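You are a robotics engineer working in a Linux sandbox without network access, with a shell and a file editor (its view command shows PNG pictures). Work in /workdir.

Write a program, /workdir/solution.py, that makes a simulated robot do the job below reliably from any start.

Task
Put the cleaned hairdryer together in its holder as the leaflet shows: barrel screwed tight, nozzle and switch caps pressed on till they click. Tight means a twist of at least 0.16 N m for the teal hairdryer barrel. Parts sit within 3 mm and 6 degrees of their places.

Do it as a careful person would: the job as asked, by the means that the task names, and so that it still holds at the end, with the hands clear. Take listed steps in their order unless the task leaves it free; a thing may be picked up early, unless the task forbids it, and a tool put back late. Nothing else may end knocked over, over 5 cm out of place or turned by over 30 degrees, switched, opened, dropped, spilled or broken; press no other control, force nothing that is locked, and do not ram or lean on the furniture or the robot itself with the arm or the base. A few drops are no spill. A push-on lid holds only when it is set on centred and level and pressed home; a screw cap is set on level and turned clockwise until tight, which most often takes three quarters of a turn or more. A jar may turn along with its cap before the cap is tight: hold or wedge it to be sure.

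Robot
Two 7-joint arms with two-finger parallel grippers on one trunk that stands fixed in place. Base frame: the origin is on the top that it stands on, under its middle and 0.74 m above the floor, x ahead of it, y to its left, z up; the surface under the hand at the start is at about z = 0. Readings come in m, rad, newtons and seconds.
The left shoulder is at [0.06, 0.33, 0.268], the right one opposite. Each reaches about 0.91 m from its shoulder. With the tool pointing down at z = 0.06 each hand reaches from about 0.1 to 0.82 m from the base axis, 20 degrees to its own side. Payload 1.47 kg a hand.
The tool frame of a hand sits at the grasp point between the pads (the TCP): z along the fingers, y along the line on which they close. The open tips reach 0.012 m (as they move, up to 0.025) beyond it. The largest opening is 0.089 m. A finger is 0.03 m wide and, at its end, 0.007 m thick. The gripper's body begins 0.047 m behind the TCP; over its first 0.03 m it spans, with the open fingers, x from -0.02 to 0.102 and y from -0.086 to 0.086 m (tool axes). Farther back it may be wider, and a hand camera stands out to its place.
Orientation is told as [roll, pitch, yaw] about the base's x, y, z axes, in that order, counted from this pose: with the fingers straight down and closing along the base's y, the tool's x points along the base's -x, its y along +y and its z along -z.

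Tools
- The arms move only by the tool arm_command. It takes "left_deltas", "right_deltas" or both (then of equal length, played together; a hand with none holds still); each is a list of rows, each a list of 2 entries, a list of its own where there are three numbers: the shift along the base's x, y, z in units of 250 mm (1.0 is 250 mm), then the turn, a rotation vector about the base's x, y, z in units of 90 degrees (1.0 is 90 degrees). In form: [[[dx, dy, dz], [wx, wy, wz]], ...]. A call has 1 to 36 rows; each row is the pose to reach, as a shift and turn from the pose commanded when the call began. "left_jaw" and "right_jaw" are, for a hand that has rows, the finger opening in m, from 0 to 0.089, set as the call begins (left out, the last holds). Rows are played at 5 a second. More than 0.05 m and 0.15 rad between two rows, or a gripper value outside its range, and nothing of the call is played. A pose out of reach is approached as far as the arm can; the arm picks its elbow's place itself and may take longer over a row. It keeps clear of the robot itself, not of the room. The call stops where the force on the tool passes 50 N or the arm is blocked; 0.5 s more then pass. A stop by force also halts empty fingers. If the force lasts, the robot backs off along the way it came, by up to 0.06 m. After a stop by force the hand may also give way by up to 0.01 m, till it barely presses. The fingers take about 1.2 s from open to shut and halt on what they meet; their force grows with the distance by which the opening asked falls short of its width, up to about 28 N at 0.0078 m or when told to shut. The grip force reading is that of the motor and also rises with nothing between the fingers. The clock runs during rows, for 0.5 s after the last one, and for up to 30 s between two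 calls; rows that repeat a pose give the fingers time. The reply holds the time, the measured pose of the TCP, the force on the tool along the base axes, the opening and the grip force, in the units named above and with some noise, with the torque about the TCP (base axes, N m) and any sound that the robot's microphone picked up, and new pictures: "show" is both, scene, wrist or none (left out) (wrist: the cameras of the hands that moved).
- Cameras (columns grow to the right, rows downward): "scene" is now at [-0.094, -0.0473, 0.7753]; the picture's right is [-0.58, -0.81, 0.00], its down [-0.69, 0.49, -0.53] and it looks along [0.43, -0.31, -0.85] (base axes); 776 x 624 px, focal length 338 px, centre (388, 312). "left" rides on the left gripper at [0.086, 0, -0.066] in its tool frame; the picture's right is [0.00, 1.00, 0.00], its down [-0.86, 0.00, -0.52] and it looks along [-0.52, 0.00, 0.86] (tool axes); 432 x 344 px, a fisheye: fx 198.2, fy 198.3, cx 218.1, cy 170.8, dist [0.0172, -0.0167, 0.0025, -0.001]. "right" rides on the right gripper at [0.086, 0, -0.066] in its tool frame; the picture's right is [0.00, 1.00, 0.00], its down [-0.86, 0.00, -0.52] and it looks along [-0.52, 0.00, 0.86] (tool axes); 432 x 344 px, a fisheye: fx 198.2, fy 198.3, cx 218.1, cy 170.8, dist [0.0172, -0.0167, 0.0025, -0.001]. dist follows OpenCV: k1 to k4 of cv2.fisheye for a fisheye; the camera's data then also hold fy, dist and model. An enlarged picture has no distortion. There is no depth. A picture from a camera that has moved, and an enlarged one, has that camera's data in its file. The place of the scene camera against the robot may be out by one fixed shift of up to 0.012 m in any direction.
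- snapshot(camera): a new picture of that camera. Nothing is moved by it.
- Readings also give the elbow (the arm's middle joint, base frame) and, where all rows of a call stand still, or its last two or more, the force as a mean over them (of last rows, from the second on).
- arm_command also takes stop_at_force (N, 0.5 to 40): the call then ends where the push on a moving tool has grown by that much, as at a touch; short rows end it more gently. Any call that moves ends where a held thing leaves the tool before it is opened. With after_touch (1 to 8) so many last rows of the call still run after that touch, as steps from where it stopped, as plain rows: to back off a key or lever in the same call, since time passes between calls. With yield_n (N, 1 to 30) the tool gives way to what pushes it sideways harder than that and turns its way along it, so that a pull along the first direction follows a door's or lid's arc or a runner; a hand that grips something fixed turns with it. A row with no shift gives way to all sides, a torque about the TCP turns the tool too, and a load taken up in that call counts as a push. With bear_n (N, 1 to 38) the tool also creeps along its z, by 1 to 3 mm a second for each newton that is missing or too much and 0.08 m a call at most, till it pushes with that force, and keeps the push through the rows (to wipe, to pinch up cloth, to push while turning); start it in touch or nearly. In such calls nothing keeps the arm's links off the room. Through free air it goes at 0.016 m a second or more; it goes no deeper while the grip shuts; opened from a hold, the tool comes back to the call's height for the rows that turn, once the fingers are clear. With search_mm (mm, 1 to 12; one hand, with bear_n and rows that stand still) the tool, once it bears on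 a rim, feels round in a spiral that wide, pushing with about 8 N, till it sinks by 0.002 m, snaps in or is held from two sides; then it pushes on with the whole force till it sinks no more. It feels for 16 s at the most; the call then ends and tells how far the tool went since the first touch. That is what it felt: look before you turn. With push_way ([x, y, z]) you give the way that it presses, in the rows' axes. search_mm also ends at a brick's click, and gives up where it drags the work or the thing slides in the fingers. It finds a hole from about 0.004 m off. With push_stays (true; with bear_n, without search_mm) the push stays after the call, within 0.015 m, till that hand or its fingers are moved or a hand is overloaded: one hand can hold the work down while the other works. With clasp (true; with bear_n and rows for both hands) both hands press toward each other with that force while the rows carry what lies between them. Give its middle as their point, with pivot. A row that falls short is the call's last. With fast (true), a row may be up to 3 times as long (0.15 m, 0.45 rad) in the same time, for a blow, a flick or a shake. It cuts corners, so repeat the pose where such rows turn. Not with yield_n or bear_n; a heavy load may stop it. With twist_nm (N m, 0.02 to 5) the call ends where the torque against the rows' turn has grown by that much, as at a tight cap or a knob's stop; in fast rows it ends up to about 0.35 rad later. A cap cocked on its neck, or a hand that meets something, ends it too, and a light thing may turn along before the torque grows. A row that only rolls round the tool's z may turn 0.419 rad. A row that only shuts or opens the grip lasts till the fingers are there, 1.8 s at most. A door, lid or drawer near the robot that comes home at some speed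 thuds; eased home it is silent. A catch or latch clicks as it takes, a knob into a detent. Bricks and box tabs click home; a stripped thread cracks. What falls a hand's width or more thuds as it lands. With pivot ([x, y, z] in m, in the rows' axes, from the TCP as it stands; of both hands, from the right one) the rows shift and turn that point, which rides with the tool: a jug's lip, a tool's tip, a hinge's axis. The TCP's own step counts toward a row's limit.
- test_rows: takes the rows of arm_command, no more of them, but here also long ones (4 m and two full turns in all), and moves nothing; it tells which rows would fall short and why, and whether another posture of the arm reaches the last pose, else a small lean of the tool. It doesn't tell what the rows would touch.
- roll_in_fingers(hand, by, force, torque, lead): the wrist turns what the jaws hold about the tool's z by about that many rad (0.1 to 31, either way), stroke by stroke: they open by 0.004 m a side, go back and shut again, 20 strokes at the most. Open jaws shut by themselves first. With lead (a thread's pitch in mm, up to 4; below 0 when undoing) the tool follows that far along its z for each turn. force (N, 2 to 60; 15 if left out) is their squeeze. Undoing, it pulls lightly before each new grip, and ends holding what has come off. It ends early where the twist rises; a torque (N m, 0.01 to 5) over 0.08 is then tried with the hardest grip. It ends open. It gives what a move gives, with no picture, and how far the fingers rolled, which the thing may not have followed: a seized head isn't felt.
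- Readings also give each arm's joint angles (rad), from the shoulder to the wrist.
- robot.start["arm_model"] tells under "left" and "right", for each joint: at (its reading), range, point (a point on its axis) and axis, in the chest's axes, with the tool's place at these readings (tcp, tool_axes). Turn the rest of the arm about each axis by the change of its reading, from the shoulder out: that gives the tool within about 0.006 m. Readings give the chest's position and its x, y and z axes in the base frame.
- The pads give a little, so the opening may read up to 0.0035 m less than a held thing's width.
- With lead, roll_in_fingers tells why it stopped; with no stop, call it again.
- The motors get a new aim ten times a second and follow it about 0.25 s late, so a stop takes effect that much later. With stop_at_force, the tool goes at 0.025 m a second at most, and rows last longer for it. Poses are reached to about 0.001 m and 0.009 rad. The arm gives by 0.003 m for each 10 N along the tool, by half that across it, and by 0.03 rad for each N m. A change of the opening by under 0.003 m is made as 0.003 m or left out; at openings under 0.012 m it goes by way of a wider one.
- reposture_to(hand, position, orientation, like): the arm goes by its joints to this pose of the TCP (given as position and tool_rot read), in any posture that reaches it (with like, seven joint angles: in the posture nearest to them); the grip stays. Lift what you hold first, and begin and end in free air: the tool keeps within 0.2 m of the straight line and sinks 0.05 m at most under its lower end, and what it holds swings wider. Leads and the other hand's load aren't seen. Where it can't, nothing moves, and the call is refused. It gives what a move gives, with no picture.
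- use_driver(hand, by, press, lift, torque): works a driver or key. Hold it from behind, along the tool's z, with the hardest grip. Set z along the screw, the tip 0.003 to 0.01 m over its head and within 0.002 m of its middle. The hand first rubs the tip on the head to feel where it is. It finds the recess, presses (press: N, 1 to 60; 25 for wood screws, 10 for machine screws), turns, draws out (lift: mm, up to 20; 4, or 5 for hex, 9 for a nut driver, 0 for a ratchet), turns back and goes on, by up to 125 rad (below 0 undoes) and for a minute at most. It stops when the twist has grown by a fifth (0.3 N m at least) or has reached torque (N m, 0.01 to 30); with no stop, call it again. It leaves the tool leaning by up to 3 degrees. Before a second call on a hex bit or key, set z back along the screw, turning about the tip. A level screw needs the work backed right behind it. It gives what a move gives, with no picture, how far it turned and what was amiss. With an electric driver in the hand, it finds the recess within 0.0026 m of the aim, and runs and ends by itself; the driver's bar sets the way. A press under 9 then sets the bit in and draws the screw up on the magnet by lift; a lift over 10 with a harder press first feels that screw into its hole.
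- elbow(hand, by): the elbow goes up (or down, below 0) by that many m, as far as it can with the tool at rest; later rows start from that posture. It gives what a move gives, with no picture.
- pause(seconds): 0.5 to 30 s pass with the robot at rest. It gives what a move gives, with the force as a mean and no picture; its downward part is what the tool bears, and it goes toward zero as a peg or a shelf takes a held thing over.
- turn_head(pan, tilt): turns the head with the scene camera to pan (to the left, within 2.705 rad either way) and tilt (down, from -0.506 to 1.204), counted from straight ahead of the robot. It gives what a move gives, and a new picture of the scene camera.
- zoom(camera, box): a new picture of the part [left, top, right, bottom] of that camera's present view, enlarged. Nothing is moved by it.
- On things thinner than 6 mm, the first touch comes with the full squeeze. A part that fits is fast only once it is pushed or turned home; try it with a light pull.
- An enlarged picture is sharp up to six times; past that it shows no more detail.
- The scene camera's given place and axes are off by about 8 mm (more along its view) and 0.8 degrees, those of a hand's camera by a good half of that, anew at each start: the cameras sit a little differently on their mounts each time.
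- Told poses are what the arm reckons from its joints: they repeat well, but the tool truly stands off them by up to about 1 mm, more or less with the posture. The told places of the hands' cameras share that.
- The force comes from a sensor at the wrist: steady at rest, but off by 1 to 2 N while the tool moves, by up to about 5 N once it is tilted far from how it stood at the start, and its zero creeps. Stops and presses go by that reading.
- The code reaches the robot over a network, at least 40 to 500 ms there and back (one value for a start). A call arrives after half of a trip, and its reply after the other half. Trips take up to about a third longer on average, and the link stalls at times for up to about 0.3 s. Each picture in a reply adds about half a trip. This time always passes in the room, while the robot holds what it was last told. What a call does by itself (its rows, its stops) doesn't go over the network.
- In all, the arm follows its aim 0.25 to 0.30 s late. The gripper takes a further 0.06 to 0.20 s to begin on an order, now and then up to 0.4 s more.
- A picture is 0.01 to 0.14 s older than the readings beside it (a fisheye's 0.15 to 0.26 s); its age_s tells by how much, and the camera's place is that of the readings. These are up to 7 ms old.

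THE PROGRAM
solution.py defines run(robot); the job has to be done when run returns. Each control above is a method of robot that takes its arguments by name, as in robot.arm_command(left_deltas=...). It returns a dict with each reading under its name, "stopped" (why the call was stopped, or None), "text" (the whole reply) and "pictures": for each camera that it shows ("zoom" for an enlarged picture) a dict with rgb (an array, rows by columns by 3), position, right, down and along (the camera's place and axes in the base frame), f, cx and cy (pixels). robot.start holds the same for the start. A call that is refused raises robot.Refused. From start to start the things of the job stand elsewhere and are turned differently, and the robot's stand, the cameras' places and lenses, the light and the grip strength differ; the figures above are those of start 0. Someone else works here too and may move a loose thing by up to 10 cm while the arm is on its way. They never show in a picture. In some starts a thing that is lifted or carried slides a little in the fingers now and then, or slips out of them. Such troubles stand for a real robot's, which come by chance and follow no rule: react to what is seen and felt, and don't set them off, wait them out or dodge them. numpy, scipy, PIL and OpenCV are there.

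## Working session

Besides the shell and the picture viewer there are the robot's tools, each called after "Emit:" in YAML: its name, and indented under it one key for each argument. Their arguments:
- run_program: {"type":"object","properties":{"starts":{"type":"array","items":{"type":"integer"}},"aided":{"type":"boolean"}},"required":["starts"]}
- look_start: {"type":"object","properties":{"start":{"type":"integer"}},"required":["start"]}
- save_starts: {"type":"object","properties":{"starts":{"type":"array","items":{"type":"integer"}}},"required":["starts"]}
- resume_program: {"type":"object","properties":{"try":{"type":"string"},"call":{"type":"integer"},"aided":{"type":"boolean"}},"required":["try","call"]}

Start 0 reads:
time: 0.0
left_position: [0.4622, -0.0208, 0.2528]
left_tool_rot: [0.0, 0.0, 0.0]
left_contact_force: [0.0, 0.0, 0.0]
left_ft_torque: [0.0, 0.0, 0.0]
left_grip_width: 0.0887
left_grasp_force: 0.0
left_joint angles: [0.435, 0.209, 0.312, 1.723, -0.068, 1.222, -2.377]
left_elbow: [0.153, 0.269, 0.5439]
right_position: [0.068, -0.7304, 0.2541]
right_tool_rot: [0.0, 0.002, 0.002]
right_contact_force: [0.0, 0.0, 0.0]
right_ft_torque: [0.0, 0.0, 0.0]
right_grip_width: 0.0887
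right_grasp_force: 0.0
right_joint angles: [-1.56, -0.248, 0.01, 2.224, 0.002, 1.166, 1.588]
right_elbow: [0.0598, -0.3091, 0.565]
chest position: [0.0, 0.0, 0.2682]
chest axes: [[1.0, 0.0, 0.0], [0.0, 1.0, 0.0], [0.0, 0.0, 1.0]]
head pan, tilt: [-0.623, 1.007]
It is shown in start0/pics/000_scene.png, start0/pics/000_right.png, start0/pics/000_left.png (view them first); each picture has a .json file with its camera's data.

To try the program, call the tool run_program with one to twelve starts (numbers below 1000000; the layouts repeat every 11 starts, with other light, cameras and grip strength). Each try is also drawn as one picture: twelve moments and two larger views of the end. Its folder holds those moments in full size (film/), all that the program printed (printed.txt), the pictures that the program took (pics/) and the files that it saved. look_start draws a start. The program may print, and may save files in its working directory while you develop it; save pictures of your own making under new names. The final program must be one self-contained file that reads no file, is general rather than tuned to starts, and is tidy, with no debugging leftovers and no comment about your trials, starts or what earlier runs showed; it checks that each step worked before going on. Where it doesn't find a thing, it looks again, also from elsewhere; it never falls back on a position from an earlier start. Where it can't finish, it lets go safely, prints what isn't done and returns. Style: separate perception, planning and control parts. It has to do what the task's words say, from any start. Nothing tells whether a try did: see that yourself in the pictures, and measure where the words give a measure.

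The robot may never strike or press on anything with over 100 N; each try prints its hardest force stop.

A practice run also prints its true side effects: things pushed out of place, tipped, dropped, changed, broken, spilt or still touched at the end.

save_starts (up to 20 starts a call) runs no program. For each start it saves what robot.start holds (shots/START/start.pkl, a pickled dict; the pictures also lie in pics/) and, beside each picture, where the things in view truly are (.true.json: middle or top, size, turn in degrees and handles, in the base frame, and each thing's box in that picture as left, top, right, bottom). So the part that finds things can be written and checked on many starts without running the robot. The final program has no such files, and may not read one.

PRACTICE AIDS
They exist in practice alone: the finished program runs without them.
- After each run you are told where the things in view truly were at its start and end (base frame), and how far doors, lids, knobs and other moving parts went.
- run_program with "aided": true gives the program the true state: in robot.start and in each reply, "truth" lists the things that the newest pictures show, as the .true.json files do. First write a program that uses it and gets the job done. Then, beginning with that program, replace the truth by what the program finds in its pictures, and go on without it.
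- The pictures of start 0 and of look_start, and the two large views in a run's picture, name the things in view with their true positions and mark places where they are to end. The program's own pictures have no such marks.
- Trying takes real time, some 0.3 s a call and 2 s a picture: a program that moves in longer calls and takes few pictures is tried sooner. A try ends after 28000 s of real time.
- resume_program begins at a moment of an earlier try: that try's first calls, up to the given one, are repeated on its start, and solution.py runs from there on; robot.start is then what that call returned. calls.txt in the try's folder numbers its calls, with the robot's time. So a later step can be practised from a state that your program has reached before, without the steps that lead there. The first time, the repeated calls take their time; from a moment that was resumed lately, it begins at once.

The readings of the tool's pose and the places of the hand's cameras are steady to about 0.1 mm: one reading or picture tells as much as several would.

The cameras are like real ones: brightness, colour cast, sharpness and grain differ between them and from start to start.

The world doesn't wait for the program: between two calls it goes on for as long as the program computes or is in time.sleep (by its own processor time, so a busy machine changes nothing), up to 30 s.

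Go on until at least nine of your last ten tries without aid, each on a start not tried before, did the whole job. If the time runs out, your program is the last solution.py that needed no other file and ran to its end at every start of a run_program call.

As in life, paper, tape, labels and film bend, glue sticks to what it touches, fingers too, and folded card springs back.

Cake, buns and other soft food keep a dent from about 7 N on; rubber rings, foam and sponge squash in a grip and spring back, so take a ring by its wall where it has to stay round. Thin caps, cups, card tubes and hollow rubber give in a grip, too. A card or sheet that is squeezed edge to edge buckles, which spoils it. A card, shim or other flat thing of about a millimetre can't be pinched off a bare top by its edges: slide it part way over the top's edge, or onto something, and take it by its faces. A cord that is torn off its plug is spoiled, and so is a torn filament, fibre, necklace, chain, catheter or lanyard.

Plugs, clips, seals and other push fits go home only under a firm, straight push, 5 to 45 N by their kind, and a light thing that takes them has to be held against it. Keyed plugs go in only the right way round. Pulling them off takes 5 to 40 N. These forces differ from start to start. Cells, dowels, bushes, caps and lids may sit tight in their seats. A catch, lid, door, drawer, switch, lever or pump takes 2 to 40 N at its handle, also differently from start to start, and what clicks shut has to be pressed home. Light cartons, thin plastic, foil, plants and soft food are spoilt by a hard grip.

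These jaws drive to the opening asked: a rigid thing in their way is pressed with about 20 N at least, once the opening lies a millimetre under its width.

```bash
cd /workdir; ls -laR . | head -50; cat start0/pics/*.json; nproc; free -g; python3 -V; pip list 2>/dev/null
```

```text
.:
total 16
drwxr-xr-x  4 agent agent 4096 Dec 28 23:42 .
drwxr-xr-x 22 root  root  4096 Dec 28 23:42 ..
drwxr-xr-x  2 agent agent 4096 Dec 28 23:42 pics
drwxr-xr-x  3 agent agent 4096 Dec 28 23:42 start0

./pics:
total 8
drwxr-xr-x 2 agent agent 4096 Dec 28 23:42 .
drwxr-xr-x 4 agent agent 4096 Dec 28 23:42 ..

./start0:
total 12
drwxr-xr-x 3 agent agent 4096 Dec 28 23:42 .
drwxr-xr-x 4 agent agent 4096 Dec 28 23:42 ..
drwxr-xr-x 2 agent agent 4096 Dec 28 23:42 pics

./start0/pics:
total 1204
drwxr-xr-x 2 agent agent   4096 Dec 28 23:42 .
drwxr-xr-x 3 agent agent   4096 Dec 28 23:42 ..
-rw-r--r-- 1 agent agent    272 Jan  1  1970 000_left.json
-rw-r--r-- 1 agent agent 210243 Jan  1  1970 000_left.png
-rw-r--r-- 1 agent agent    274 Jan  1  1970 000_right.json
-rw-r--r-- 1 agent agent 214588 Jan  1  1970 000_right.png
-rw-r--r-- 1 agent agent    199 Jan  1  1970 000_scene.json
-rw-r--r-- 1 agent agent 779867 Jan  1  1970 000_scene.png
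{"position": [0.3767, -0.0211, 0.3198], "right": [0.0006, 1.0, 0.0011], "down": [0.8559, -0.0011, 0.5171], "along": [0.5171, 0.0007, -0.8559], "f": 198.2, "cx": 218.1, "cy": 170.8, "fy": 198.3, "dist": [0.0172, -0.0167, 0.0025, -0.001], "model": "fisheye", "age_s": 0.203}{"position": [-0.0184, -0.7307, 0.3199], "right": [-0.0003, 1.0, 0.0009], "down": [0.8564, -0.0002, 0.5164], "along": [0.5164, 0.0009, -0.8564], "f": 198.2, "cx": 218.1, "cy": 170.8, "fy": 198.3, "dist": [0.0172, -0.0167, 0.0025, -0.001], "model": "fisheye", "age_s": 0.232}{"position": [-0.094, -0.0473, 0.7753], "right": [-0.5831, -0.8124, 0.0], "down": [-0.6868, 0.4929, -0.5342], "along": [0.434, -0.3115, -0.8453], "f": 338.3, "cx": 388.0, "cy": 312.0, "age_s": 0.047}2
               total        used        free      shared  buff/cache   available
Mem:               3           0           3           0           0           3
Swap:              0           0           0
Python 3.13.15
```

View /workdir/start0/pics/000_scene.png

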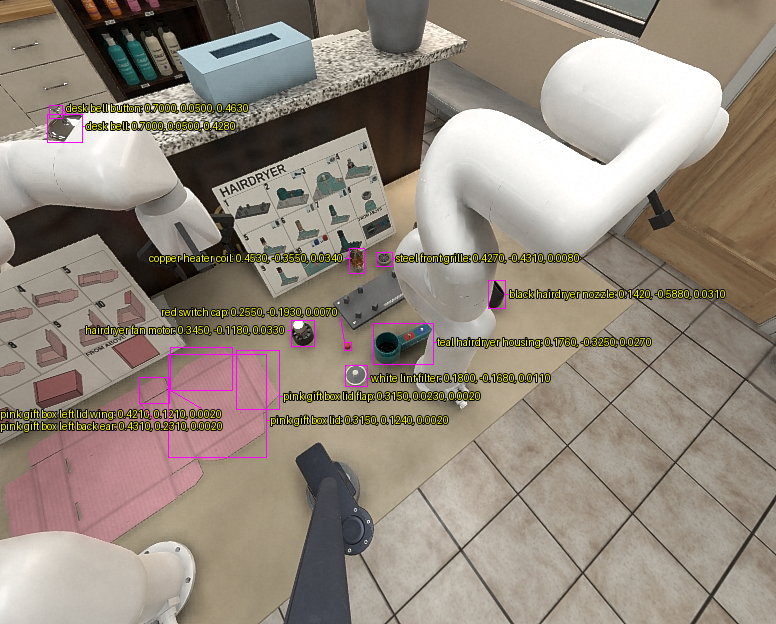

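View /workdir/start0/pics/000_left.png

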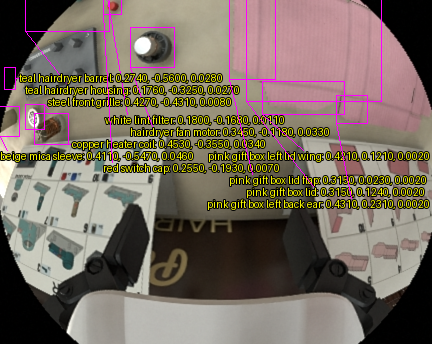

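View /workdir/start0/pics/000_right.png

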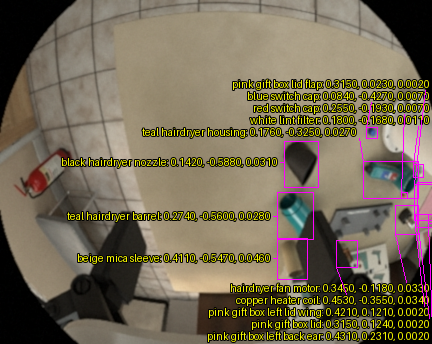

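Emit:
save_starts:
  starts: [0,1,2,3,4,5,6,7,8,9,10]

```text
shots/0: start.pkl, pics/000_scene.true.json, pics/000_right.true.json, pics/000_left.true.json
shots/1: start.pkl, pics/000_scene.true.json, pics/000_right.true.json, pics/000_left.true.json
shots/2: start.pkl, pics/000_scene.true.json, pics/000_right.true.json, pics/000_left.true.json
shots/3: start.pkl, pics/000_scene.true.json, pics/000_right.true.json, pics/000_left.true.json
shots/4: start.pkl, pics/000_scene.true.json, pics/000_right.true.json, pics/000_left.true.json
shots/5: start.pkl, pics/000_scene.true.json, pics/000_right.true.json, pics/000_left.true.json
shots/6: start.pkl, pics/000_scene.true.json, pics/000_right.true.json, pics/000_left.true.json
shots/7: start.pkl, pics/000_scene.true.json, pics/000_right.true.json, pics/000_left.true.json
shots/8: start.pkl, pics/000_scene.true.json, pics/000_right.true.json, pics/000_left.true.json
shots/9: start.pkl, pics/000_scene.true.json, pics/000_right.true.json, pics/000_left.true.json
shots/10: start.pkl, pics/000_scene.true.json, pics/000_right.true.json, pics/000_left.true.json
```

Emit:
look_start:
  start: 1

```text
time: 0.0
left_position: [0.4622, 0.0057, 0.3541]
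left_tool_rot: [0.002, -0.002, -0.003]
left_contact_force: [0.0, 0.0, 0.0]
left_ft_torque: [0.0, 0.0, 0.0]
left_grip_width: 0.0888
left_grasp_force: 0.0
left_joint angles: [0.489, 0.145, 0.213, 1.508, -0.033, 1.492, -2.443]
left_elbow: [0.1371, 0.2772, 0.551]
right_position: [0.3901, -0.3619, 0.3147]
right_tool_rot: [0.0, 0.0, 0.0]
right_contact_force: [0.0, 0.0, 0.0]
right_ft_torque: [0.0, 0.0, 0.0]
right_grip_width: 0.0888
right_grasp_force: 0.0
right_joint angles: [-0.969, -0.67, 0.635, 2.246, 0.379, 1.471, 2.656]
right_elbow: [0.001, -0.19, 0.524]
chest position: [-0.0, -0.0001, 0.2679]
chest axes: [[1.0, 0.0, 0.0], [0.0, 1.0, 0.0], [0.0, 0.0, 1.0]]
head pan, tilt: [-0.232, 1.126]
pictures: runs/002_start1/pics/000_scene.png, runs/002_start1/pics/000_right.png, runs/002_start1/pics/000_left.png
```

```bash
cd /workdir; ls shots/0 shots/0/pics; for f in shots/0/pics/*.true.json; do echo $f; cat $f; echo; done; python3 -c "
import pickle
d=pickle.load(open('shots/0/start.pkl','rb'))
for k,v in d.items():
    if k!='pictures': print(k, v)
for k,v in d['pictures'].items(): print(k, {a:(b if a!='rgb' else b.shape) for a,b in v.items()})
"
```

```text
shots/0:
pics
start.pkl

shots/0/pics:
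000_left.json
000_left.png
000_left.true.json
000_right.json
000_right.png
000_right.true.json
000_scene.json
000_scene.png
000_scene.true.json
shots/0/pics/000_left.true.json
{"time_s": 0.0, "things": [{"name": "teal hairdryer housing", "centre": [0.176, -0.325, 0.027], "size": [0.188, 0.064, 0.054], "yaw": -98.0, "tilt": 0, "foot_top_z": [0.0, 0.054], "box": [25, -35, 109, 31]}, {"name": "white lint filter", "centre": [0.18, -0.168, 0.011], "size": [0.051, 0.051, 0.021], "yaw": 49.0, "tilt": 0, "foot_top_z": [0.0, 0.021], "box": [105, -46, 150, -14]}, {"name": "hairdryer fan motor", "centre": [0.345, -0.118, 0.033], "size": [0.051, 0.051, 0.065], "yaw": -163.0, "tilt": 0, "foot_top_z": [0.0, 0.065], "box": [130, 27, 174, 67]}, {"name": "copper heater coil", "centre": [0.453, -0.355, 0.034], "size": [0.037, 0.037, 0.068], "yaw": -171.0, "tilt": 0, "foot_top_z": [0.0, 0.068], "box": [34, 113, 68, 144]}, {"name": "beige mica sleeve", "centre": [0.411, -0.547, 0.046], "size": [0.042, 0.042, 0.091], "yaw": -21.0, "tilt": 0, "foot_top_z": [0.0, 0.091], "box": [-4, 106, 19, 136]}, {"name": "steel front grille", "centre": [0.427, -0.431, 0.008], "size": [0.044, 0.044, 0.016], "yaw": 95.0, "tilt": 0, "foot_top_z": [0.0, 0.016], "box": [25, 104, 44, 129]}, {"name": "teal hairdryer barrel", "centre": [0.274, -0.56, 0.028], "size": [0.066, 0.064, 0.105], "yaw": -47.0, "tilt": 96, "foot_top_z": [-0.009, 0.065], "box": [4, 67, 15, 89]}, {"name": "black hairdryer nozzle", "centre": [0.142, -0.588, 0.031], "size": [0.057, 0.052, 0.062], "yaw": 167.0, "tilt": 0, "foot_top_z": [0.0, 0.062]}, {"name": "red switch cap", "centre": [0.255, -0.193, 0.007], "size": [0.016, 0.016, 0.014], "yaw": 127.0, "tilt": 0, "foot_top_z": [0.0, 0.014], "box": [103, -1, 121, 14]}, {"name": "blue switch cap",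 "centre": [0.084, -0.427, 0.007], "size": [0.016, 0.016, 0.014], "yaw": 148.0, "tilt": 0, "foot_top_z": [0.0, 0.014]}, {"name": "pink gift box left lid wing", "centre": [0.421, 0.121, 0.002], "handles": [[0.435, 0.11, 0.002]], "moves": "turns", "axis": [0.0, -1.0, 0.0], "pivot": [0.402, 0.124, 0.002], "now": 0.0, "shut_open": [90.0, 0.0], "box": [262, 81, 344, 114]}, {"name": "pink gift box lid flap", "centre": [0.315, 0.023, 0.002], "handles": [[0.315, 0.01, 0.002]], "moves": "turns", "axis": [-1.0, 0.0, 0.0], "pivot": [0.315, 0.043, 0.002], "now": 0.0, "shut_open": [90.0, 0.0], "box": [229, -19, 275, 79]}, {"name": "desk bell", "centre": [0.7, 0.05, 0.428], "size": [0.084, 0.084, 0.046], "yaw": 90.0, "tilt": 0, "foot_top_z": [0.405, 0.451]}, {"name": "desk bell button", "centre": [0.7, 0.05, 0.463], "moves": "slides", "axis": [0.0, 0.0, -1.0], "now": -0.0, "shut_open": [0.0, 0.006]}, {"name": "pink gift box lid", "centre": [0.315, 0.124, 0.002], "moves": "turns", "axis": [-1.0, 0.0, 0.0], "pivot": [0.315, 0.206, 0.002], "now": 0.0, "shut_open": [90.0, 0.0], "box": [246, -21, 381, 101]}, {"name": "pink gift box left back ear", "centre": [0.431, 0.231, 0.002], "handles": [[0.421, 0.21, 0.002]], "moves": "turns", "axis": [-1.0, 0.0, 0.0], "pivot": [0.432, 0.258, 0.002], "now": 0.0, "shut_open": [90.0, 0.0], "box": [336, 95, 367, 123]}]}
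shots/0/pics/000_right.true.json
{"time_s": 0.0, "things": [{"name": "teal hairdryer housing", "centre": [0.176, -0.325, 0.027], "size": [0.188, 0.064, 0.054], "yaw": -98.0, "tilt": 0, "foot_top_z": [0.0, 0.054], "box": [363, 161, 418, 198]}, {"name": "white lint filter", "centre": [0.18, -0.168, 0.011], "size": [0.051, 0.051, 0.021], "yaw": 49.0, "tilt": 0, "foot_top_z": [0.0, 0.021], "box": [413, 164, 423, 177]}, {"name": "hairdryer fan motor", "centre": [0.345, -0.118, 0.033], "size": [0.051, 0.051, 0.065], "yaw": -163.0, "tilt": 0, "foot_top_z": [0.0, 0.065], "box": [395, 205, 418, 234]}, {"name": "copper heater coil", "centre": [0.453, -0.355, 0.034], "size": [0.037, 0.037, 0.068], "yaw": -171.0, "tilt": 0, "foot_top_z": [0.0, 0.068], "box": [336, 240, 357, 267]}, {"name": "beige mica sleeve", "centre": [0.411, -0.547, 0.046], "size": [0.042, 0.042, 0.091], "yaw": -21.0, "tilt": 0, "foot_top_z": [0.0, 0.091], "box": [277, 238, 307, 279]}, {"name": "steel front grille", "centre": [0.427, -0.431, 0.008], "size": [0.044, 0.044, 0.016], "yaw": 95.0, "tilt": 0, "foot_top_z": [0.0, 0.016]}, {"name": "teal hairdryer barrel", "centre": [0.274, -0.56, 0.028], "size": [0.066, 0.064, 0.105], "yaw": -47.0, "tilt": 96, "foot_top_z": [-0.009, 0.065], "box": [277, 192, 313, 239]}, {"name": "black hairdryer nozzle", "centre": [0.142, -0.588, 0.031], "size": [0.057, 0.052, 0.062], "yaw": 167.0, "tilt": 0, "foot_top_z": [0.0, 0.062], "box": [284, 141, 318, 187]}, {"name": "red switch cap", "centre": [0.255, -0.193, 0.007], "size": [0.016, 0.016, 0.014], "yaw": 127.0, "tilt": 0, "foot_top_z": [0.0, 0.014], "box": [401, 192, 407, 198]}, {"name": "blue switch cap", "centre": [0.084, -0.427, 0.007], "size": [0.016, 0.016, 0.014], "yaw": 148.0, "tilt": 0, "foot_top_z": [0.0, 0.014], "box":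 [366, 127, 377, 138]}, {"name": "pink gift box left lid wing", "centre": [0.421, 0.121, 0.002], "handles": [[0.435, 0.11, 0.002]], "moves": "turns", "axis": [0.0, -1.0, 0.0], "pivot": [0.402, 0.124, 0.002], "now": 0.0, "shut_open": [90.0, 0.0], "box": [415, 214, 433, 227]}, {"name": "pink gift box lid flap", "centre": [0.315, 0.023, 0.002], "handles": [[0.315, 0.01, 0.002]], "moves": "turns", "axis": [-1.0, 0.0, 0.0], "pivot": [0.315, 0.043, 0.002], "now": 0.0, "shut_open": [90.0, 0.0], "box": [414, 184, 437, 220]}, {"name": "desk bell", "centre": [0.7, 0.05, 0.428], "size": [0.084, 0.084, 0.046], "yaw": 90.0, "tilt": 0, "foot_top_z": [0.405, 0.451]}, {"name": "desk bell button", "centre": [0.7, 0.05, 0.463], "moves": "slides", "axis": [0.0, 0.0, -1.0], "now": -0.0, "shut_open": [0.0, 0.006]}, {"name": "pink gift box lid", "centre": [0.315, 0.124, 0.002], "moves": "turns", "axis": [-1.0, 0.0, 0.0], "pivot": [0.315, 0.206, 0.002], "now": 0.0, "shut_open": [90.0, 0.0], "box": [417, 182, 442, 220]}, {"name": "pink gift box left back ear", "centre": [0.431, 0.231, 0.002], "handles": [[0.421, 0.21, 0.002]], "moves": "turns", "axis": [-1.0, 0.0, 0.0], "pivot": [0.432, 0.258, 0.002], "now": 0.0, "shut_open": [90.0, 0.0], "box": [428, 214, 437, 223]}]}
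shots/0/pics/000_scene.true.json
{"time_s": 0.0, "things": [{"name": "teal hairdryer housing", "centre": [0.176, -0.325, 0.027], "size": [0.188, 0.064, 0.054], "yaw": -98.0, "tilt": 0, "foot_top_z": [0.0, 0.054], "box": [373, 323, 433, 364]}, {"name": "white lint filter", "centre": [0.18, -0.168, 0.011], "size": [0.051, 0.051, 0.021], "yaw": 49.0, "tilt": 0, "foot_top_z": [0.0, 0.021], "box": [345, 365, 367, 386]}, {"name": "hairdryer fan motor", "centre": [0.345, -0.118, 0.033], "size": [0.051, 0.051, 0.065], "yaw": -163.0, "tilt": 0, "foot_top_z": [0.0, 0.065], "box": [291, 320, 314, 346]}, {"name": "copper heater coil", "centre": [0.453, -0.355, 0.034], "size": [0.037, 0.037, 0.068], "yaw": -171.0, "tilt": 0, "foot_top_z": [0.0, 0.068], "box": [349, 248, 364, 273]}, {"name": "beige mica sleeve", "centre": [0.411, -0.547, 0.046], "size": [0.042, 0.042, 0.091], "yaw": -21.0, "tilt": 0, "foot_top_z": [0.0, 0.091]}, {"name": "steel front grille", "centre": [0.427, -0.431, 0.008], "size": [0.044, 0.044, 0.016], "yaw": 95.0, "tilt": 0, "foot_top_z": [0.0, 0.016], "box": [376, 252, 392, 266]}, {"name": "teal hairdryer barrel", "centre": [0.274, -0.56, 0.028], "size": [0.066, 0.064, 0.105], "yaw": -47.0, "tilt": 96, "foot_top_z": [-0.009, 0.065]}, {"name": "black hairdryer nozzle", "centre": [0.142, -0.588, 0.031], "size": [0.057, 0.052, 0.062], "yaw": 167.0, "tilt": 0, "foot_top_z": [0.0, 0.062], "box": [488, 280, 505, 308]}, {"name": "red switch cap", "centre": [0.255, -0.193, 0.007], "size": [0.016, 0.016, 0.014], "yaw": 127.0, "tilt": 0, "foot_top_z": [0.0, 0.014], "box": [344, 342, 351, 350]}, {"name": "blue switch cap", "centre": [0.084, -0.427, 0.007], "size": [0.016, 0.016, 0.014], "yaw": 148.0, "tilt": 0, "foot_top_z": [0.0, 0.014]}, {"name": "pink gift box left lid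 wing", "centre": [0.421, 0.121, 0.002], "handles": [[0.435, 0.11, 0.002]], "moves": "turns", "axis": [0.0, -1.0, 0.0], "pivot": [0.402, 0.124, 0.002], "now": 0.0, "shut_open": [90.0, 0.0], "box": [170, 347, 232, 390]}, {"name": "pink gift box lid flap", "centre": [0.315, 0.023, 0.002], "handles": [[0.315, 0.01, 0.002]], "moves": "turns", "axis": [-1.0, 0.0, 0.0], "pivot": [0.315, 0.043, 0.002], "now": 0.0, "shut_open": [90.0, 0.0], "box": [236, 350, 279, 409]}, {"name": "desk bell", "centre": [0.7, 0.05, 0.428], "size": [0.084, 0.084, 0.046], "yaw": 90.0, "tilt": 0, "foot_top_z": [0.405, 0.451], "box": [47, 114, 82, 142]}, {"name": "desk bell button", "centre": [0.7, 0.05, 0.463], "moves": "slides", "axis": [0.0, 0.0, -1.0], "now": -0.0, "shut_open": [0.0, 0.006], "box": [49, 105, 62, 118]}, {"name": "pink gift box lid", "centre": [0.315, 0.124, 0.002], "moves": "turns", "axis": [-1.0, 0.0, 0.0], "pivot": [0.315, 0.206, 0.002], "now": 0.0, "shut_open": [90.0, 0.0], "box": [168, 354, 266, 457]}, {"name": "pink gift box left back ear", "centre": [0.431, 0.231, 0.002], "handles": [[0.421, 0.21, 0.002]], "moves": "turns", "axis": [-1.0, 0.0, 0.0], "pivot": [0.432, 0.258, 0.002], "now": 0.0, "shut_open": [90.0, 0.0], "box": [139, 377, 169, 403]}]}
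stopped None
text time: 0.0
left_position: [0.4622, -0.0208, 0.2528]
left_tool_rot: [0.0, 0.0, 0.0]
left_contact_force: [0.0, 0.0, 0.0]
left_ft_torque: [0.0, 0.0, 0.0]
left_grip_width: 0.0887
left_grasp_force: 0.0
left_joint angles: [0.435, 0.209, 0.312, 1.723, -0.068, 1.222, -2.377]
left_elbow: [0.153, 0.269, 0.5439]
right_position: [0.068, -0.7304, 0.2541]
right_tool_rot: [0.0, 0.002, 0.002]
right_contact_force: [0.0, 0.0, 0.0]
right_ft_torque: [0.0, 0.0, 0.0]
right_grip_width: 0.0887
right_grasp_force: 0.0
right_joint angles: [-1.56, -0.248, 0.01, 2.224, 0.002, 1.166, 1.588]
right_elbow: [0.0598, -0.3091, 0.565]
chest position: [0.0, 0.0, 0.2682]
chest axes: [[1.0, 0.0, 0.0], [0.0, 1.0, 0.0], [0.0, 0.0, 1.0]]
head pan, tilt: [-0.623, 1.007]
time 0.0
left_position [0.4622, -0.0208, 0.2528]
left_tool_rot [0.0, 0.0, 0.0]
left_contact_force [0.0, 0.0, 0.0]
left_ft_torque [0.0, 0.0, 0.0]
left_grip_width 0.0887
left_grasp_force 0.0
left_joint angles [0.435, 0.209, 0.312, 1.723, -0.068, 1.222, -2.377]
left_elbow [0.153, 0.269, 0.5439]
right_position [0.068, -0.7304, 0.2541]
right_tool_rot [0.0, 0.002, 0.002]
right_contact_force [0.0, 0.0, 0.0]
right_ft_torque [0.0, 0.0, 0.0]
right_grip_width 0.0887
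right_grasp_force 0.0
right_joint angles [-1.56, -0.248, 0.01, 2.224, 0.002, 1.166, 1.588]
right_elbow [0.0598, -0.3091, 0.565]
chest position [0.0, 0.0, 0.2682]
chest axes [[1.0, 0.0, 0.0], [0.0, 1.0, 0.0], [0.0, 0.0, 1.0]]
head pan, tilt [-0.623, 1.007]
arm_model {'left': {'at': [0.43511, 0.20909, 0.31311, 1.72212, -0.06842, 1.22138, -2.37661], 'range': [[-3.05433, 3.05433], [-2.02458, 2.05949], [-3.05433, 3.05433], [-0.05236, 3.15905], [-3.05433, 3.05433], [-1.65806, 3.10669], [-3.05433, 3.05433]], 'point': [[0.06, 0.33, 0.0], [0.06, 0.33, 0.0], [0.1151, 0.3044, 0.2867], [0.1526, 0.2691, 0.2763], [0.4075, 0.0317, 0.2316], [0.4075, 0.0317, 0.2316], [0.4623, -0.0209, 0.1346]], 'axis': [[0.0, 0.0, -1.0], [0.4215, 0.9068, 0.0], [-0.1882, 0.0875, -0.9782], [0.6742, 0.7358, -0.0639], [-0.6776, 0.6507, 0.3426], [0.6927, 0.7212, 0.0004], [0.0, -0.0005, 1.0]], 'slides': [False, False, False, False, False, False, False], 'tcp': [0.4623, -0.0208, -0.0152], 'tool_axes': [[-1.0, 0.0003, 0.0], [0.0003, 1.0, 0.0005], [0.0, 0.0005, -1.0]]}, 'right': {'at': [-1.56102, -0.24714, 0.00995, 2.2239, 0.00157, 1.16518, 1.5886], 'range': [[-3.05433, 3.05433], [-2.02458, 2.05949], [-3.05433, 3.05433], [-0.05236, 3.15905], [-3.05433, 3.05433], [-1.65806, 3.10669], [-3.05433, 3.05433]], 'point': [[0.06, -0.33, 0.0], [0.06, -0.33, 0.0], [0.0593, -0.2583, 0.2841], [0.0603, -0.3092, 0.297], [0.0669, -0.6544, 0.2329], [0.0669, -0.6544, 0.2329], [0.0682, -0.7304, 0.1359]], 'axis': [[0.0, 0.0, 1.0], [1.0, 0.0098, 0.0], [-0.0024, 0.2445, 0.9696], [0.9998, 0.0194, -0.0024], [0.0169, -0.9185, -0.395], [0.9998, 0.0188, -0.001], [-0.001, 0.0004, -1.0]], 'slides': [False, False, False, False, False, False, False], 'tcp': [0.068, -0.7303, -0.0139], 'tool_axes': [[-1.0, -0.0009, 0.001], [-0.0009, 1.0, 0.0004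], [-0.001, 0.0004, -1.0]]}}
scene {'position': array([-0.094 , -0.0473,  0.7753]), 'right': array([-0.5831, -0.8124,  0.    ]), 'down': array([-0.6868,  0.4929, -0.5342]), 'along': array([ 0.434 , -0.3115, -0.8453]), 'f': 338.3, 'cx': 388.0, 'cy': 312.0, 'age_s': 0.047, 'rgb': (624, 776, 3)}
right {'position': array([-0.0184, -0.7307,  0.3199]), 'right': array([-3.e-04,  1.e+00,  9.e-04]), 'down': array([ 8.564e-01, -2.000e-04,  5.164e-01]), 'along': array([ 0.5164,  0.0009, -0.8564]), 'f': 198.2, 'cx': 218.1, 'cy': 170.8, 'fy': 198.3, 'dist': array([ 0.0172, -0.0167,  0.0025, -0.001 ]), 'model': 'fisheye', 'age_s': 0.232, 'rgb': (344, 432, 3)}
left {'position': array([ 0.3767, -0.0211,  0.3198]), 'right': array([6.0e-04, 1.0e+00, 1.1e-03]), 'down': array([ 0.8559, -0.0011,  0.5171]), 'along': array([ 5.171e-01,  7.000e-04, -8.559e-01]), 'f': 198.2, 'cx': 218.1, 'cy': 170.8, 'fy': 198.3, 'dist': array([ 0.0172, -0.0167,  0.0025, -0.001 ]), 'model': 'fisheye', 'age_s': 0.203, 'rgb': (344, 432, 3)}
```

View /workdir/runs/002_start1/pics/000_scene.png

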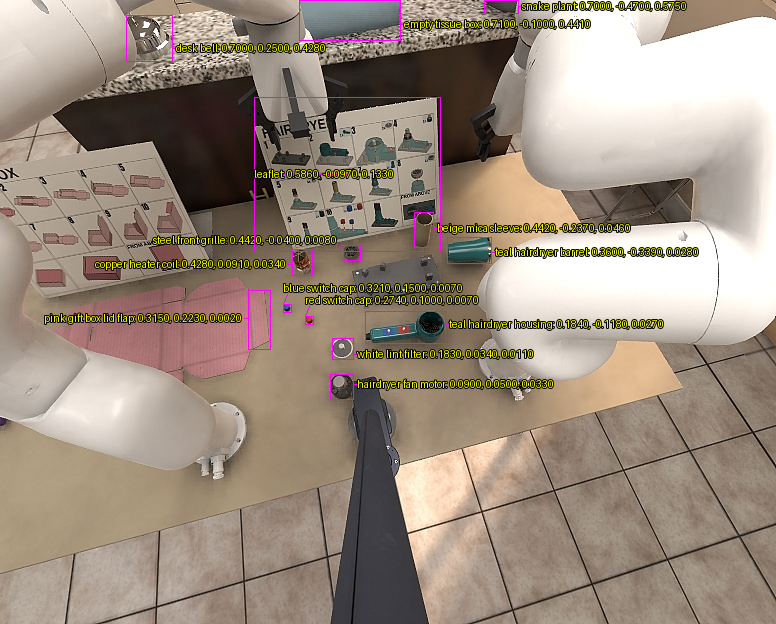

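```bash
cd /workdir; python3 - <<'E'
import json,glob,pickle
for s in range(11):
    T={}
    for f in glob.glob(f'shots/{s}/pics/*.true.json'):
        for t in json.load(open(f))['things']: T[t['name']]=t
    d=pickle.load(open(f'shots/{s}/start.pkl','rb'))
    print('---',s,d['left_position'],d['right_position'],d['head pan, tilt'], d['pictures']['scene']['f'],d['pictures']['left']['f'],d['pictures']['right']['f'])
    for n,t in T.items():
        if 'pink' in n and 'flap' not in n: continue
        print(f"{n:30s}",t['centre'],t.get('size'),t.get('yaw'),t.get('tilt'), {k:v for k,v in t.items() if k not in('name','centre','size','yaw','tilt','box','foot_top_z')} if 'pink' not in n and 'bell' not in n else '')
E
python3 - <<'E'
from PIL import Image
ims=[Image.open(f'/workdir/shots/{s}/pics/000_scene.png') for s in range(11)]
for k in range(3):
    W=Image.new('RGB',(776*2,624*2))
    for i,im in enumerate(ims[k*4:k*4+4]): W.paste(im,((i%2)*776,(i//2)*624))
    W.save(f'/workdir/pics/sheet{k}.png')
E
```

```text
--- 0 [0.4622, -0.0208, 0.2528] [0.068, -0.7304, 0.2541] [-0.623, 1.007] 338.3 198.2 198.2
teal hairdryer housing         [0.176, -0.325, 0.027] [0.188, 0.064, 0.054] -98.0 0 {}
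white lint filter              [0.18, -0.168, 0.011] [0.051, 0.051, 0.021] 49.0 0 {}
hairdryer fan motor            [0.345, -0.118, 0.033] [0.051, 0.051, 0.065] -163.0 0 {}
copper heater coil             [0.453, -0.355, 0.034] [0.037, 0.037, 0.068] -171.0 0 {}
beige mica sleeve              [0.411, -0.547, 0.046] [0.042, 0.042, 0.091] -21.0 0 {}
steel front grille             [0.427, -0.431, 0.008] [0.044, 0.044, 0.016] 95.0 0 {}
teal hairdryer barrel          [0.274, -0.56, 0.028] [0.066, 0.064, 0.105] -47.0 96 {}
black hairdryer nozzle         [0.142, -0.588, 0.031] [0.057, 0.052, 0.062] 167.0 0 {}
red switch cap                 [0.255, -0.193, 0.007] [0.016, 0.016, 0.014] 127.0 0 {}
blue switch cap                [0.084, -0.427, 0.007] [0.016, 0.016, 0.014] 148.0 0 {}
pink gift box lid flap         [0.315, 0.023, 0.002] None None None 
desk bell                      [0.7, 0.05, 0.428] [0.084, 0.084, 0.046] 90.0 0 
desk bell button               [0.7, 0.05, 0.463] None None None 
--- 1 [0.4622, 0.0057, 0.3541] [0.3901, -0.3619, 0.3147] [-0.232, 1.126] 328.9 198.2 198.2
teal hairdryer housing         [0.184, -0.118, 0.027] [0.188, 0.064, 0.054] 84.0 0 {}
white lint filter              [0.183, 0.034, 0.011] [0.051, 0.051, 0.021] 46.0 0 {}
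hairdryer fan motor            [0.09, 0.05, 0.033] [0.051, 0.051, 0.065] -105.0 0 {}
copper heater coil             [0.428, 0.091, 0.034] [0.037, 0.037, 0.068] -71.0 0 {}
beige mica sleeve              [0.442, -0.237, 0.046] [0.042, 0.042, 0.091] -10.0 0 {}
steel front grille             [0.442, -0.04, 0.008] [0.044, 0.044, 0.016] 113.0 0 {}
teal hairdryer barrel          [0.36, -0.339, 0.028] [0.066, 0.064, 0.105] 168.0 96 {}
black hairdryer nozzle         [0.242, -0.401, 0.031] [0.057, 0.052, 0.062] -59.0 0 {}
red switch cap                 [0.274, 0.1, 0.007] [0.016, 0.016, 0.014] -94.0 0 {}
blue switch cap                [0.321, 0.15, 0.007] [0.016, 0.016, 0.014] 134.0 0 {}
empty tissue box               [0.71, -0.1, 0.441] [0.232, 0.118, 0.072] 94.0 0 {}
leaflet                        [0.586, -0.097, 0.133] [0.42, 0.193, 0.265] -90.0 0 {}
desk bell                      [0.7, 0.25, 0.428] [0.084, 0.084, 0.046] 90.0 0 
snake plant                    [0.7, -0.47, 0.575] [0.149, 0.145, 0.34] 90.0 0 {}
pink gift box lid flap         [0.315, 0.223, 0.002] None None None 
--- 2 [0.463, -0.0199, 0.3411] [0.3414, -0.5049, 0.3581] [-0.396, 1.1] 381.3 198.2 198.2
teal hairdryer housing         [0.138, -0.192, 0.027] [0.188, 0.064, 0.054] 156.0 0 {}
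white lint filter              [0.416, -0.086, 0.011] [0.051, 0.051, 0.021] 64.0 0 {}
hairdryer fan motor            [0.201, -0.063, 0.033] [0.051, 0.051, 0.065] -71.0 0 {}
copper heater coil             [0.43, 0.015, 0.034] [0.037, 0.037, 0.068] -116.0 0 {}
beige mica sleeve              [0.377, -0.494, 0.046] [0.042, 0.042, 0.091] 55.0 0 {}
steel front grille             [0.428, -0.354, 0.008] [0.044, 0.044, 0.016] -32.0 0 {}
teal hairdryer barrel          [0.29, -0.461, 0.053] [0.066, 0.064, 0.105] -103.0 0 {}
black hairdryer nozzle         [0.224, -0.35, 0.031] [0.057, 0.052, 0.062] 174.0 0 {}
red switch cap                 [0.16, 0.061, 0.007] [0.016, 0.016, 0.014] 63.0 0 {}
blue switch cap                [0.278, -0.043, 0.007] [0.016, 0.016, 0.014] -51.0 0 {}
desk bell                      [0.7, 0.15, 0.428] [0.084, 0.084, 0.046] 90.0 0 
empty tissue box               [0.71, -0.2, 0.441] [0.232, 0.118, 0.072] 94.0 0 {}
leaflet                        [0.592, -0.22, 0.133] [0.42, 0.193, 0.265] -90.0 0 {}
pink gift box lid flap         [0.315, 0.123, 0.002] None None None 
--- 3 [0.4566, -0.0776, 0.2851] [0.0681, -0.7309, 0.3552] [-0.621, 0.995] 312.3 198.2 198.2
teal hairdryer housing         [0.217, -0.373, 0.027] [0.188, 0.064, 0.054] -88.0 0 {}
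white lint filter              [0.252, -0.11, 0.011] [0.051, 0.051, 0.021] -8.0 0 {}
hairdryer fan motor            [0.42, -0.255, 0.033] [0.051, 0.051, 0.065] 130.0 0 {}
copper heater coil             [0.331, -0.216, 0.034] [0.037, 0.037, 0.068] 13.0 0 {}
beige mica sleeve              [0.39, -0.631, 0.046] [0.042, 0.042, 0.091] -179.0 0 {}
steel front grille             [0.429, -0.338, 0.008] [0.044, 0.044, 0.016] -158.0 0 {}
teal hairdryer barrel          [0.246, -0.638, 0.028] [0.066, 0.064, 0.105] -145.0 96 {}
black hairdryer nozzle         [0.079, -0.449, 0.031] [0.057, 0.052, 0.062] -129.0 0 {}
red switch cap                 [0.157, -0.224, 0.007] [0.016, 0.016, 0.014] -13.0 0 {}
blue switch cap                [0.271, -0.2, 0.007] [0.016, 0.016, 0.014] 26.0 0 {}
desk bell                      [0.7, 0.0, 0.428] [0.084, 0.084, 0.046] 90.0 0 
pink gift box lid flap         [0.315, -0.027, 0.002] None None None 
leaflet                        [0.584, -0.311, 0.133] [0.42, 0.193, 0.265] -91.0 0 {}
--- 4 [0.4557, -0.0785, 0.2681] [0.1856, -0.7103, 0.3194] [-0.417, 1.073] 383.0 198.2 198.2
teal hairdryer housing         [0.143, -0.129, 0.027] [0.188, 0.064, 0.054] 65.0 0 {}
white lint filter              [0.207, -0.344, 0.011] [0.051, 0.051, 0.021] 46.0 0 {}
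hairdryer fan motor            [0.301, -0.159, 0.033] [0.051, 0.051, 0.065] -18.0 0 {}
copper heater coil             [0.414, -0.052, 0.034] [0.037, 0.037, 0.068] -32.0 0 {}
beige mica sleeve              [0.436, -0.597, 0.046] [0.042, 0.042, 0.091] 105.0 0 {}
steel front grille             [0.204, -0.427, 0.008] [0.044, 0.044, 0.016] -172.0 0 {}
teal hairdryer barrel          [0.445, -0.214, 0.029] [0.066, 0.064, 0.105] 78.0 96 {}
black hairdryer nozzle         [0.346, -0.535, 0.031] [0.057, 0.052, 0.062] -60.0 0 {}
red switch cap                 [0.356, -0.038, 0.007] [0.016, 0.016, 0.014] -63.0 0 {}
blue switch cap                [0.405, -0.155, 0.007] [0.016, 0.016, 0.014] 178.0 0 {}
pink gift box lid flap         [0.315, 0.023, 0.002] None None None 
leaflet                        [0.592, -0.32, 0.133] [0.42, 0.193, 0.265] -90.0 0 {}
desk bell button               [0.7, 0.05, 0.463] None None None 
empty tissue box               [0.71, -0.3, 0.441] [0.232, 0.118, 0.072] 94.0 0 {}
--- 5 [0.4625, -0.0166, 0.3289] [0.3838, -0.5132, 0.3189] [-0.541, 0.993] 356.5 198.2 198.2
teal hairdryer housing         [0.193, -0.263, 0.027] [0.188, 0.064, 0.054] 87.0 0 {}
white lint filter              [0.489, -0.045, 0.011] [0.051, 0.051, 0.021] -92.0 0 {}
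hairdryer fan motor            [0.296, -0.153, 0.033] [0.051, 0.051, 0.065] 97.0 0 {}
copper heater coil             [0.232, -0.091, 0.034] [0.037, 0.037, 0.068] -90.0 0 {}
beige mica sleeve              [0.429, -0.39, 0.046] [0.042, 0.042, 0.091] -73.0 0 {}
steel front grille             [0.433, -0.315, 0.008] [0.044, 0.044, 0.016] -33.0 0 {}
teal hairdryer barrel          [0.344, -0.574, 0.028] [0.066, 0.064, 0.105] -179.0 96 {}
black hairdryer nozzle         [0.537, -0.601, 0.031] [0.057, 0.052, 0.062] -36.0 0 {}
red switch cap                 [0.367, -0.138, 0.007] [0.016, 0.016, 0.014] 13.0 0 {}
blue switch cap                [0.189, -0.434, 0.007] [0.016, 0.016, 0.014] 91.0 0 {}
desk bell                      [0.7, 0.05, 0.428] [0.084, 0.084, 0.046] 90.0 0 
pink gift box lid flap         [0.315, 0.023, 0.002] None None None 
leaflet                        [0.592, -0.32, 0.133] [0.42, 0.193, 0.265] -90.0 0 {}
snake plant                    [0.7, -0.67, 0.575] [0.149, 0.145, 0.34] 90.0 0 {}
--- 6 [0.3879, -0.0508, 0.3186] [0.0682, -0.7302, 0.2563] [-0.658, 1.007] 362.4 198.2 198.2
teal hairdryer housing         [0.183, -0.494, 0.027] [0.188, 0.064, 0.054] -121.0 0 {}
white lint filter              [0.424, -0.205, 0.011] [0.051, 0.051, 0.021] 93.0 0 {}
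hairdryer fan motor            [0.364, -0.277, 0.033] [0.051, 0.051, 0.065] 99.0 0 {}
copper heater coil             [0.132, -0.175, 0.034] [0.037, 0.037, 0.068] 47.0 0 {}
beige mica sleeve              [0.438, -0.705, 0.046] [0.042, 0.042, 0.091] -28.0 0 {}
steel front grille             [0.447, -0.382, 0.008] [0.044, 0.044, 0.016] 92.0 0 {}
teal hairdryer barrel          [0.417, -0.581, 0.028] [0.066, 0.064, 0.105] 96.0 96 {}
black hairdryer nozzle         [0.36, -0.7, 0.031] [0.057, 0.052, 0.062] -179.0 0 {}
red switch cap                 [0.436, -0.105, 0.007] [0.016, 0.016, 0.014] 135.0 0 {}
blue switch cap                [0.513, -0.169, 0.007] [0.016, 0.016, 0.014] -166.0 0 {}
pink gift box lid flap         [0.315, -0.077, 0.002] None None None 
desk bell                      [0.7, -0.05, 0.428] [0.084, 0.084, 0.046] 90.0 0 
--- 7 [0.459, -0.059, 0.2497] [0.068, -0.7302, 0.3299] [-0.672, 1.061] 298.7 198.2 198.2
teal hairdryer housing         [0.173, -0.171, 0.027] [0.188, 0.064, 0.054] -169.0 0 {}
white lint filter              [0.409, -0.142, 0.011] [0.051, 0.051, 0.021] -59.0 0 {}
hairdryer fan motor            [0.207, -0.28, 0.033] [0.051, 0.051, 0.065] 138.0 0 {}
copper heater coil             [0.319, -0.176, 0.034] [0.037, 0.037, 0.068] -39.0 0 {}
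beige mica sleeve              [0.336, -0.554, 0.046] [0.042, 0.042, 0.091] 162.0 0 {}
steel front grille             [0.433, -0.306, 0.008] [0.044, 0.044, 0.016] -29.0 0 {}
teal hairdryer barrel          [0.203, -0.567, 0.028] [0.066, 0.064, 0.105] 91.0 96 {}
black hairdryer nozzle         [0.242, -0.477, 0.031] [0.057, 0.052, 0.062] 95.0 0 {}
red switch cap                 [0.424, -0.217, 0.007] [0.016, 0.016, 0.014] 106.0 0 {}
blue switch cap                [0.403, -0.037, 0.007] [0.016, 0.016, 0.014] -102.0 0 {}
pink gift box lid flap         [0.315, 0.023, 0.002] None None None 
leaflet                        [0.587, -0.29, 0.133] [0.42, 0.193, 0.265] -91.0 0 {}
desk bell                      [0.7, 0.05, 0.428] [0.084, 0.084, 0.046] 90.0 0 
desk bell button               [0.7, 0.05, 0.463] None None None 
--- 8 [0.4625, -0.0138, 0.337] [0.4001, -0.5007, 0.3218] [-0.548, 1.033] 359.8 198.2 198.2
teal hairdryer housing         [0.365, -0.074, 0.027] [0.188, 0.064, 0.054] 169.0 0 {}
white lint filter              [0.432, -0.288, 0.011] [0.051, 0.051, 0.021] -9.0 0 {}
hairdryer fan motor            [0.219, -0.043, 0.033] [0.051, 0.051, 0.065] -88.0 0 {}
copper heater coil             [0.45, 0.046, 0.034] [0.037, 0.037, 0.068] -176.0 0 {}
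beige mica sleeve              [0.326, -0.46, 0.046] [0.042, 0.042, 0.091] -130.0 0 {}
steel front grille             [0.43, -0.188, 0.008] [0.044, 0.044, 0.016] -10.0 0 {}
teal hairdryer barrel          [0.35, -0.546, 0.028] [0.066, 0.064, 0.105] 82.0 96 {}
black hairdryer nozzle         [0.175, -0.523, 0.031] [0.057, 0.052, 0.062] 136.0 0 {}
red switch cap                 [0.198, -0.201, 0.007] [0.016, 0.016, 0.014] -117.0 0 {}
blue switch cap                [0.138, -0.243, 0.007] [0.016, 0.016, 0.014] 86.0 0 {}
desk bell                      [0.7, 0.1, 0.428] [0.084, 0.084, 0.046] 90.0 0 
empty tissue box               [0.71, -0.25, 0.441] [0.232, 0.118, 0.072] 94.0 0 {}
snake plant                    [0.7, -0.62, 0.575] [0.149, 0.145, 0.34] 90.0 0 {}
pink gift box lid flap         [0.315, 0.073, 0.002] None None None 
leaflet                        [0.591, -0.274, 0.133] [0.42, 0.193, 0.265] -91.0 0 {}
--- 9 [0.4607, -0.0439, 0.2278] [0.0684, -0.7303, 0.3495] [-1.075, 1.131] 311.8 198.2 198.2
teal hairdryer housing         [0.183, -0.619, 0.027] [0.188, 0.064, 0.054] -85.0 0 {}
white lint filter              [0.137, -0.431, 0.011] [0.051, 0.051, 0.021] 72.0 0 {}
hairdryer fan motor            [0.203, -0.24, 0.033] [0.051, 0.051, 0.065] 45.0 0 {}
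copper heater coil             [0.379, -0.282, 0.034] [0.037, 0.037, 0.068] 129.0 0 {}
beige mica sleeve              [0.029, -0.565, 0.046] [0.042, 0.042, 0.091] 37.0 0 {}
steel front grille             [0.245, -0.33, 0.008] [0.044, 0.044, 0.016] -133.0 0 {}
teal hairdryer barrel          [0.218, -0.793, 0.028] [0.066, 0.064, 0.105] 147.0 96 {}
black hairdryer nozzle         [0.368, -0.73, 0.031] [0.057, 0.052, 0.062] 97.0 0 {}
red switch cap                 [0.081, -0.157, 0.007] [0.016, 0.016, 0.014] 118.0 0 {}
blue switch cap                [0.394, -0.45, 0.007] [0.016, 0.016, 0.014] 89.0 0 {}
desk bell                      [0.65, -0.1, 0.428] [0.084, 0.084, 0.046] 90.0 0 
leaflet                        [0.542, 0.19, 0.133] [0.42, 0.193, 0.265] -90.0 0 {}
desk bell button               [0.65, -0.1, 0.463] None None None 
--- 10 [0.3879, -0.0565, 0.3] [0.1858, -0.7104, 0.3565] [-0.534, 1.052] 380.0 198.2 198.2
teal hairdryer housing         [0.224, -0.232, 0.027] [0.188, 0.064, 0.054] -80.0 0 {}
white lint filter              [0.406, 0.014, 0.011] [0.051, 0.051, 0.021] -175.0 0 {}
hairdryer fan motor            [0.171, -0.013, 0.033] [0.051, 0.051, 0.065] -169.0 0 {}
copper heater coil             [0.432, -0.296, 0.034] [0.037, 0.037, 0.068] -178.0 0 {}
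beige mica sleeve              [0.389, -0.089, 0.046] [0.042, 0.042, 0.091] 168.0 0 {}
steel front grille             [0.357, -0.408, 0.008] [0.044, 0.044, 0.016] -48.0 0 {}
teal hairdryer barrel          [0.398, -0.53, 0.028] [0.066, 0.064, 0.105] -39.0 96 {}
black hairdryer nozzle         [0.207, -0.528, 0.031] [0.057, 0.052, 0.062] -77.0 0 {}
red switch cap                 [0.127, -0.244, 0.007] [0.016, 0.016, 0.014] -15.0 0 {}
blue switch cap                [0.262, -0.445, 0.007] [0.016, 0.016, 0.014] -172.0 0 {}
leaflet                        [0.592, -0.22, 0.133] [0.42, 0.193, 0.265] -90.0 0 {}
pink gift box lid flap         [0.315, 0.123, 0.002] None None None 
empty tissue box               [0.71, -0.2, 0.441] [0.232, 0.118, 0.072] 94.0 0 {}
```

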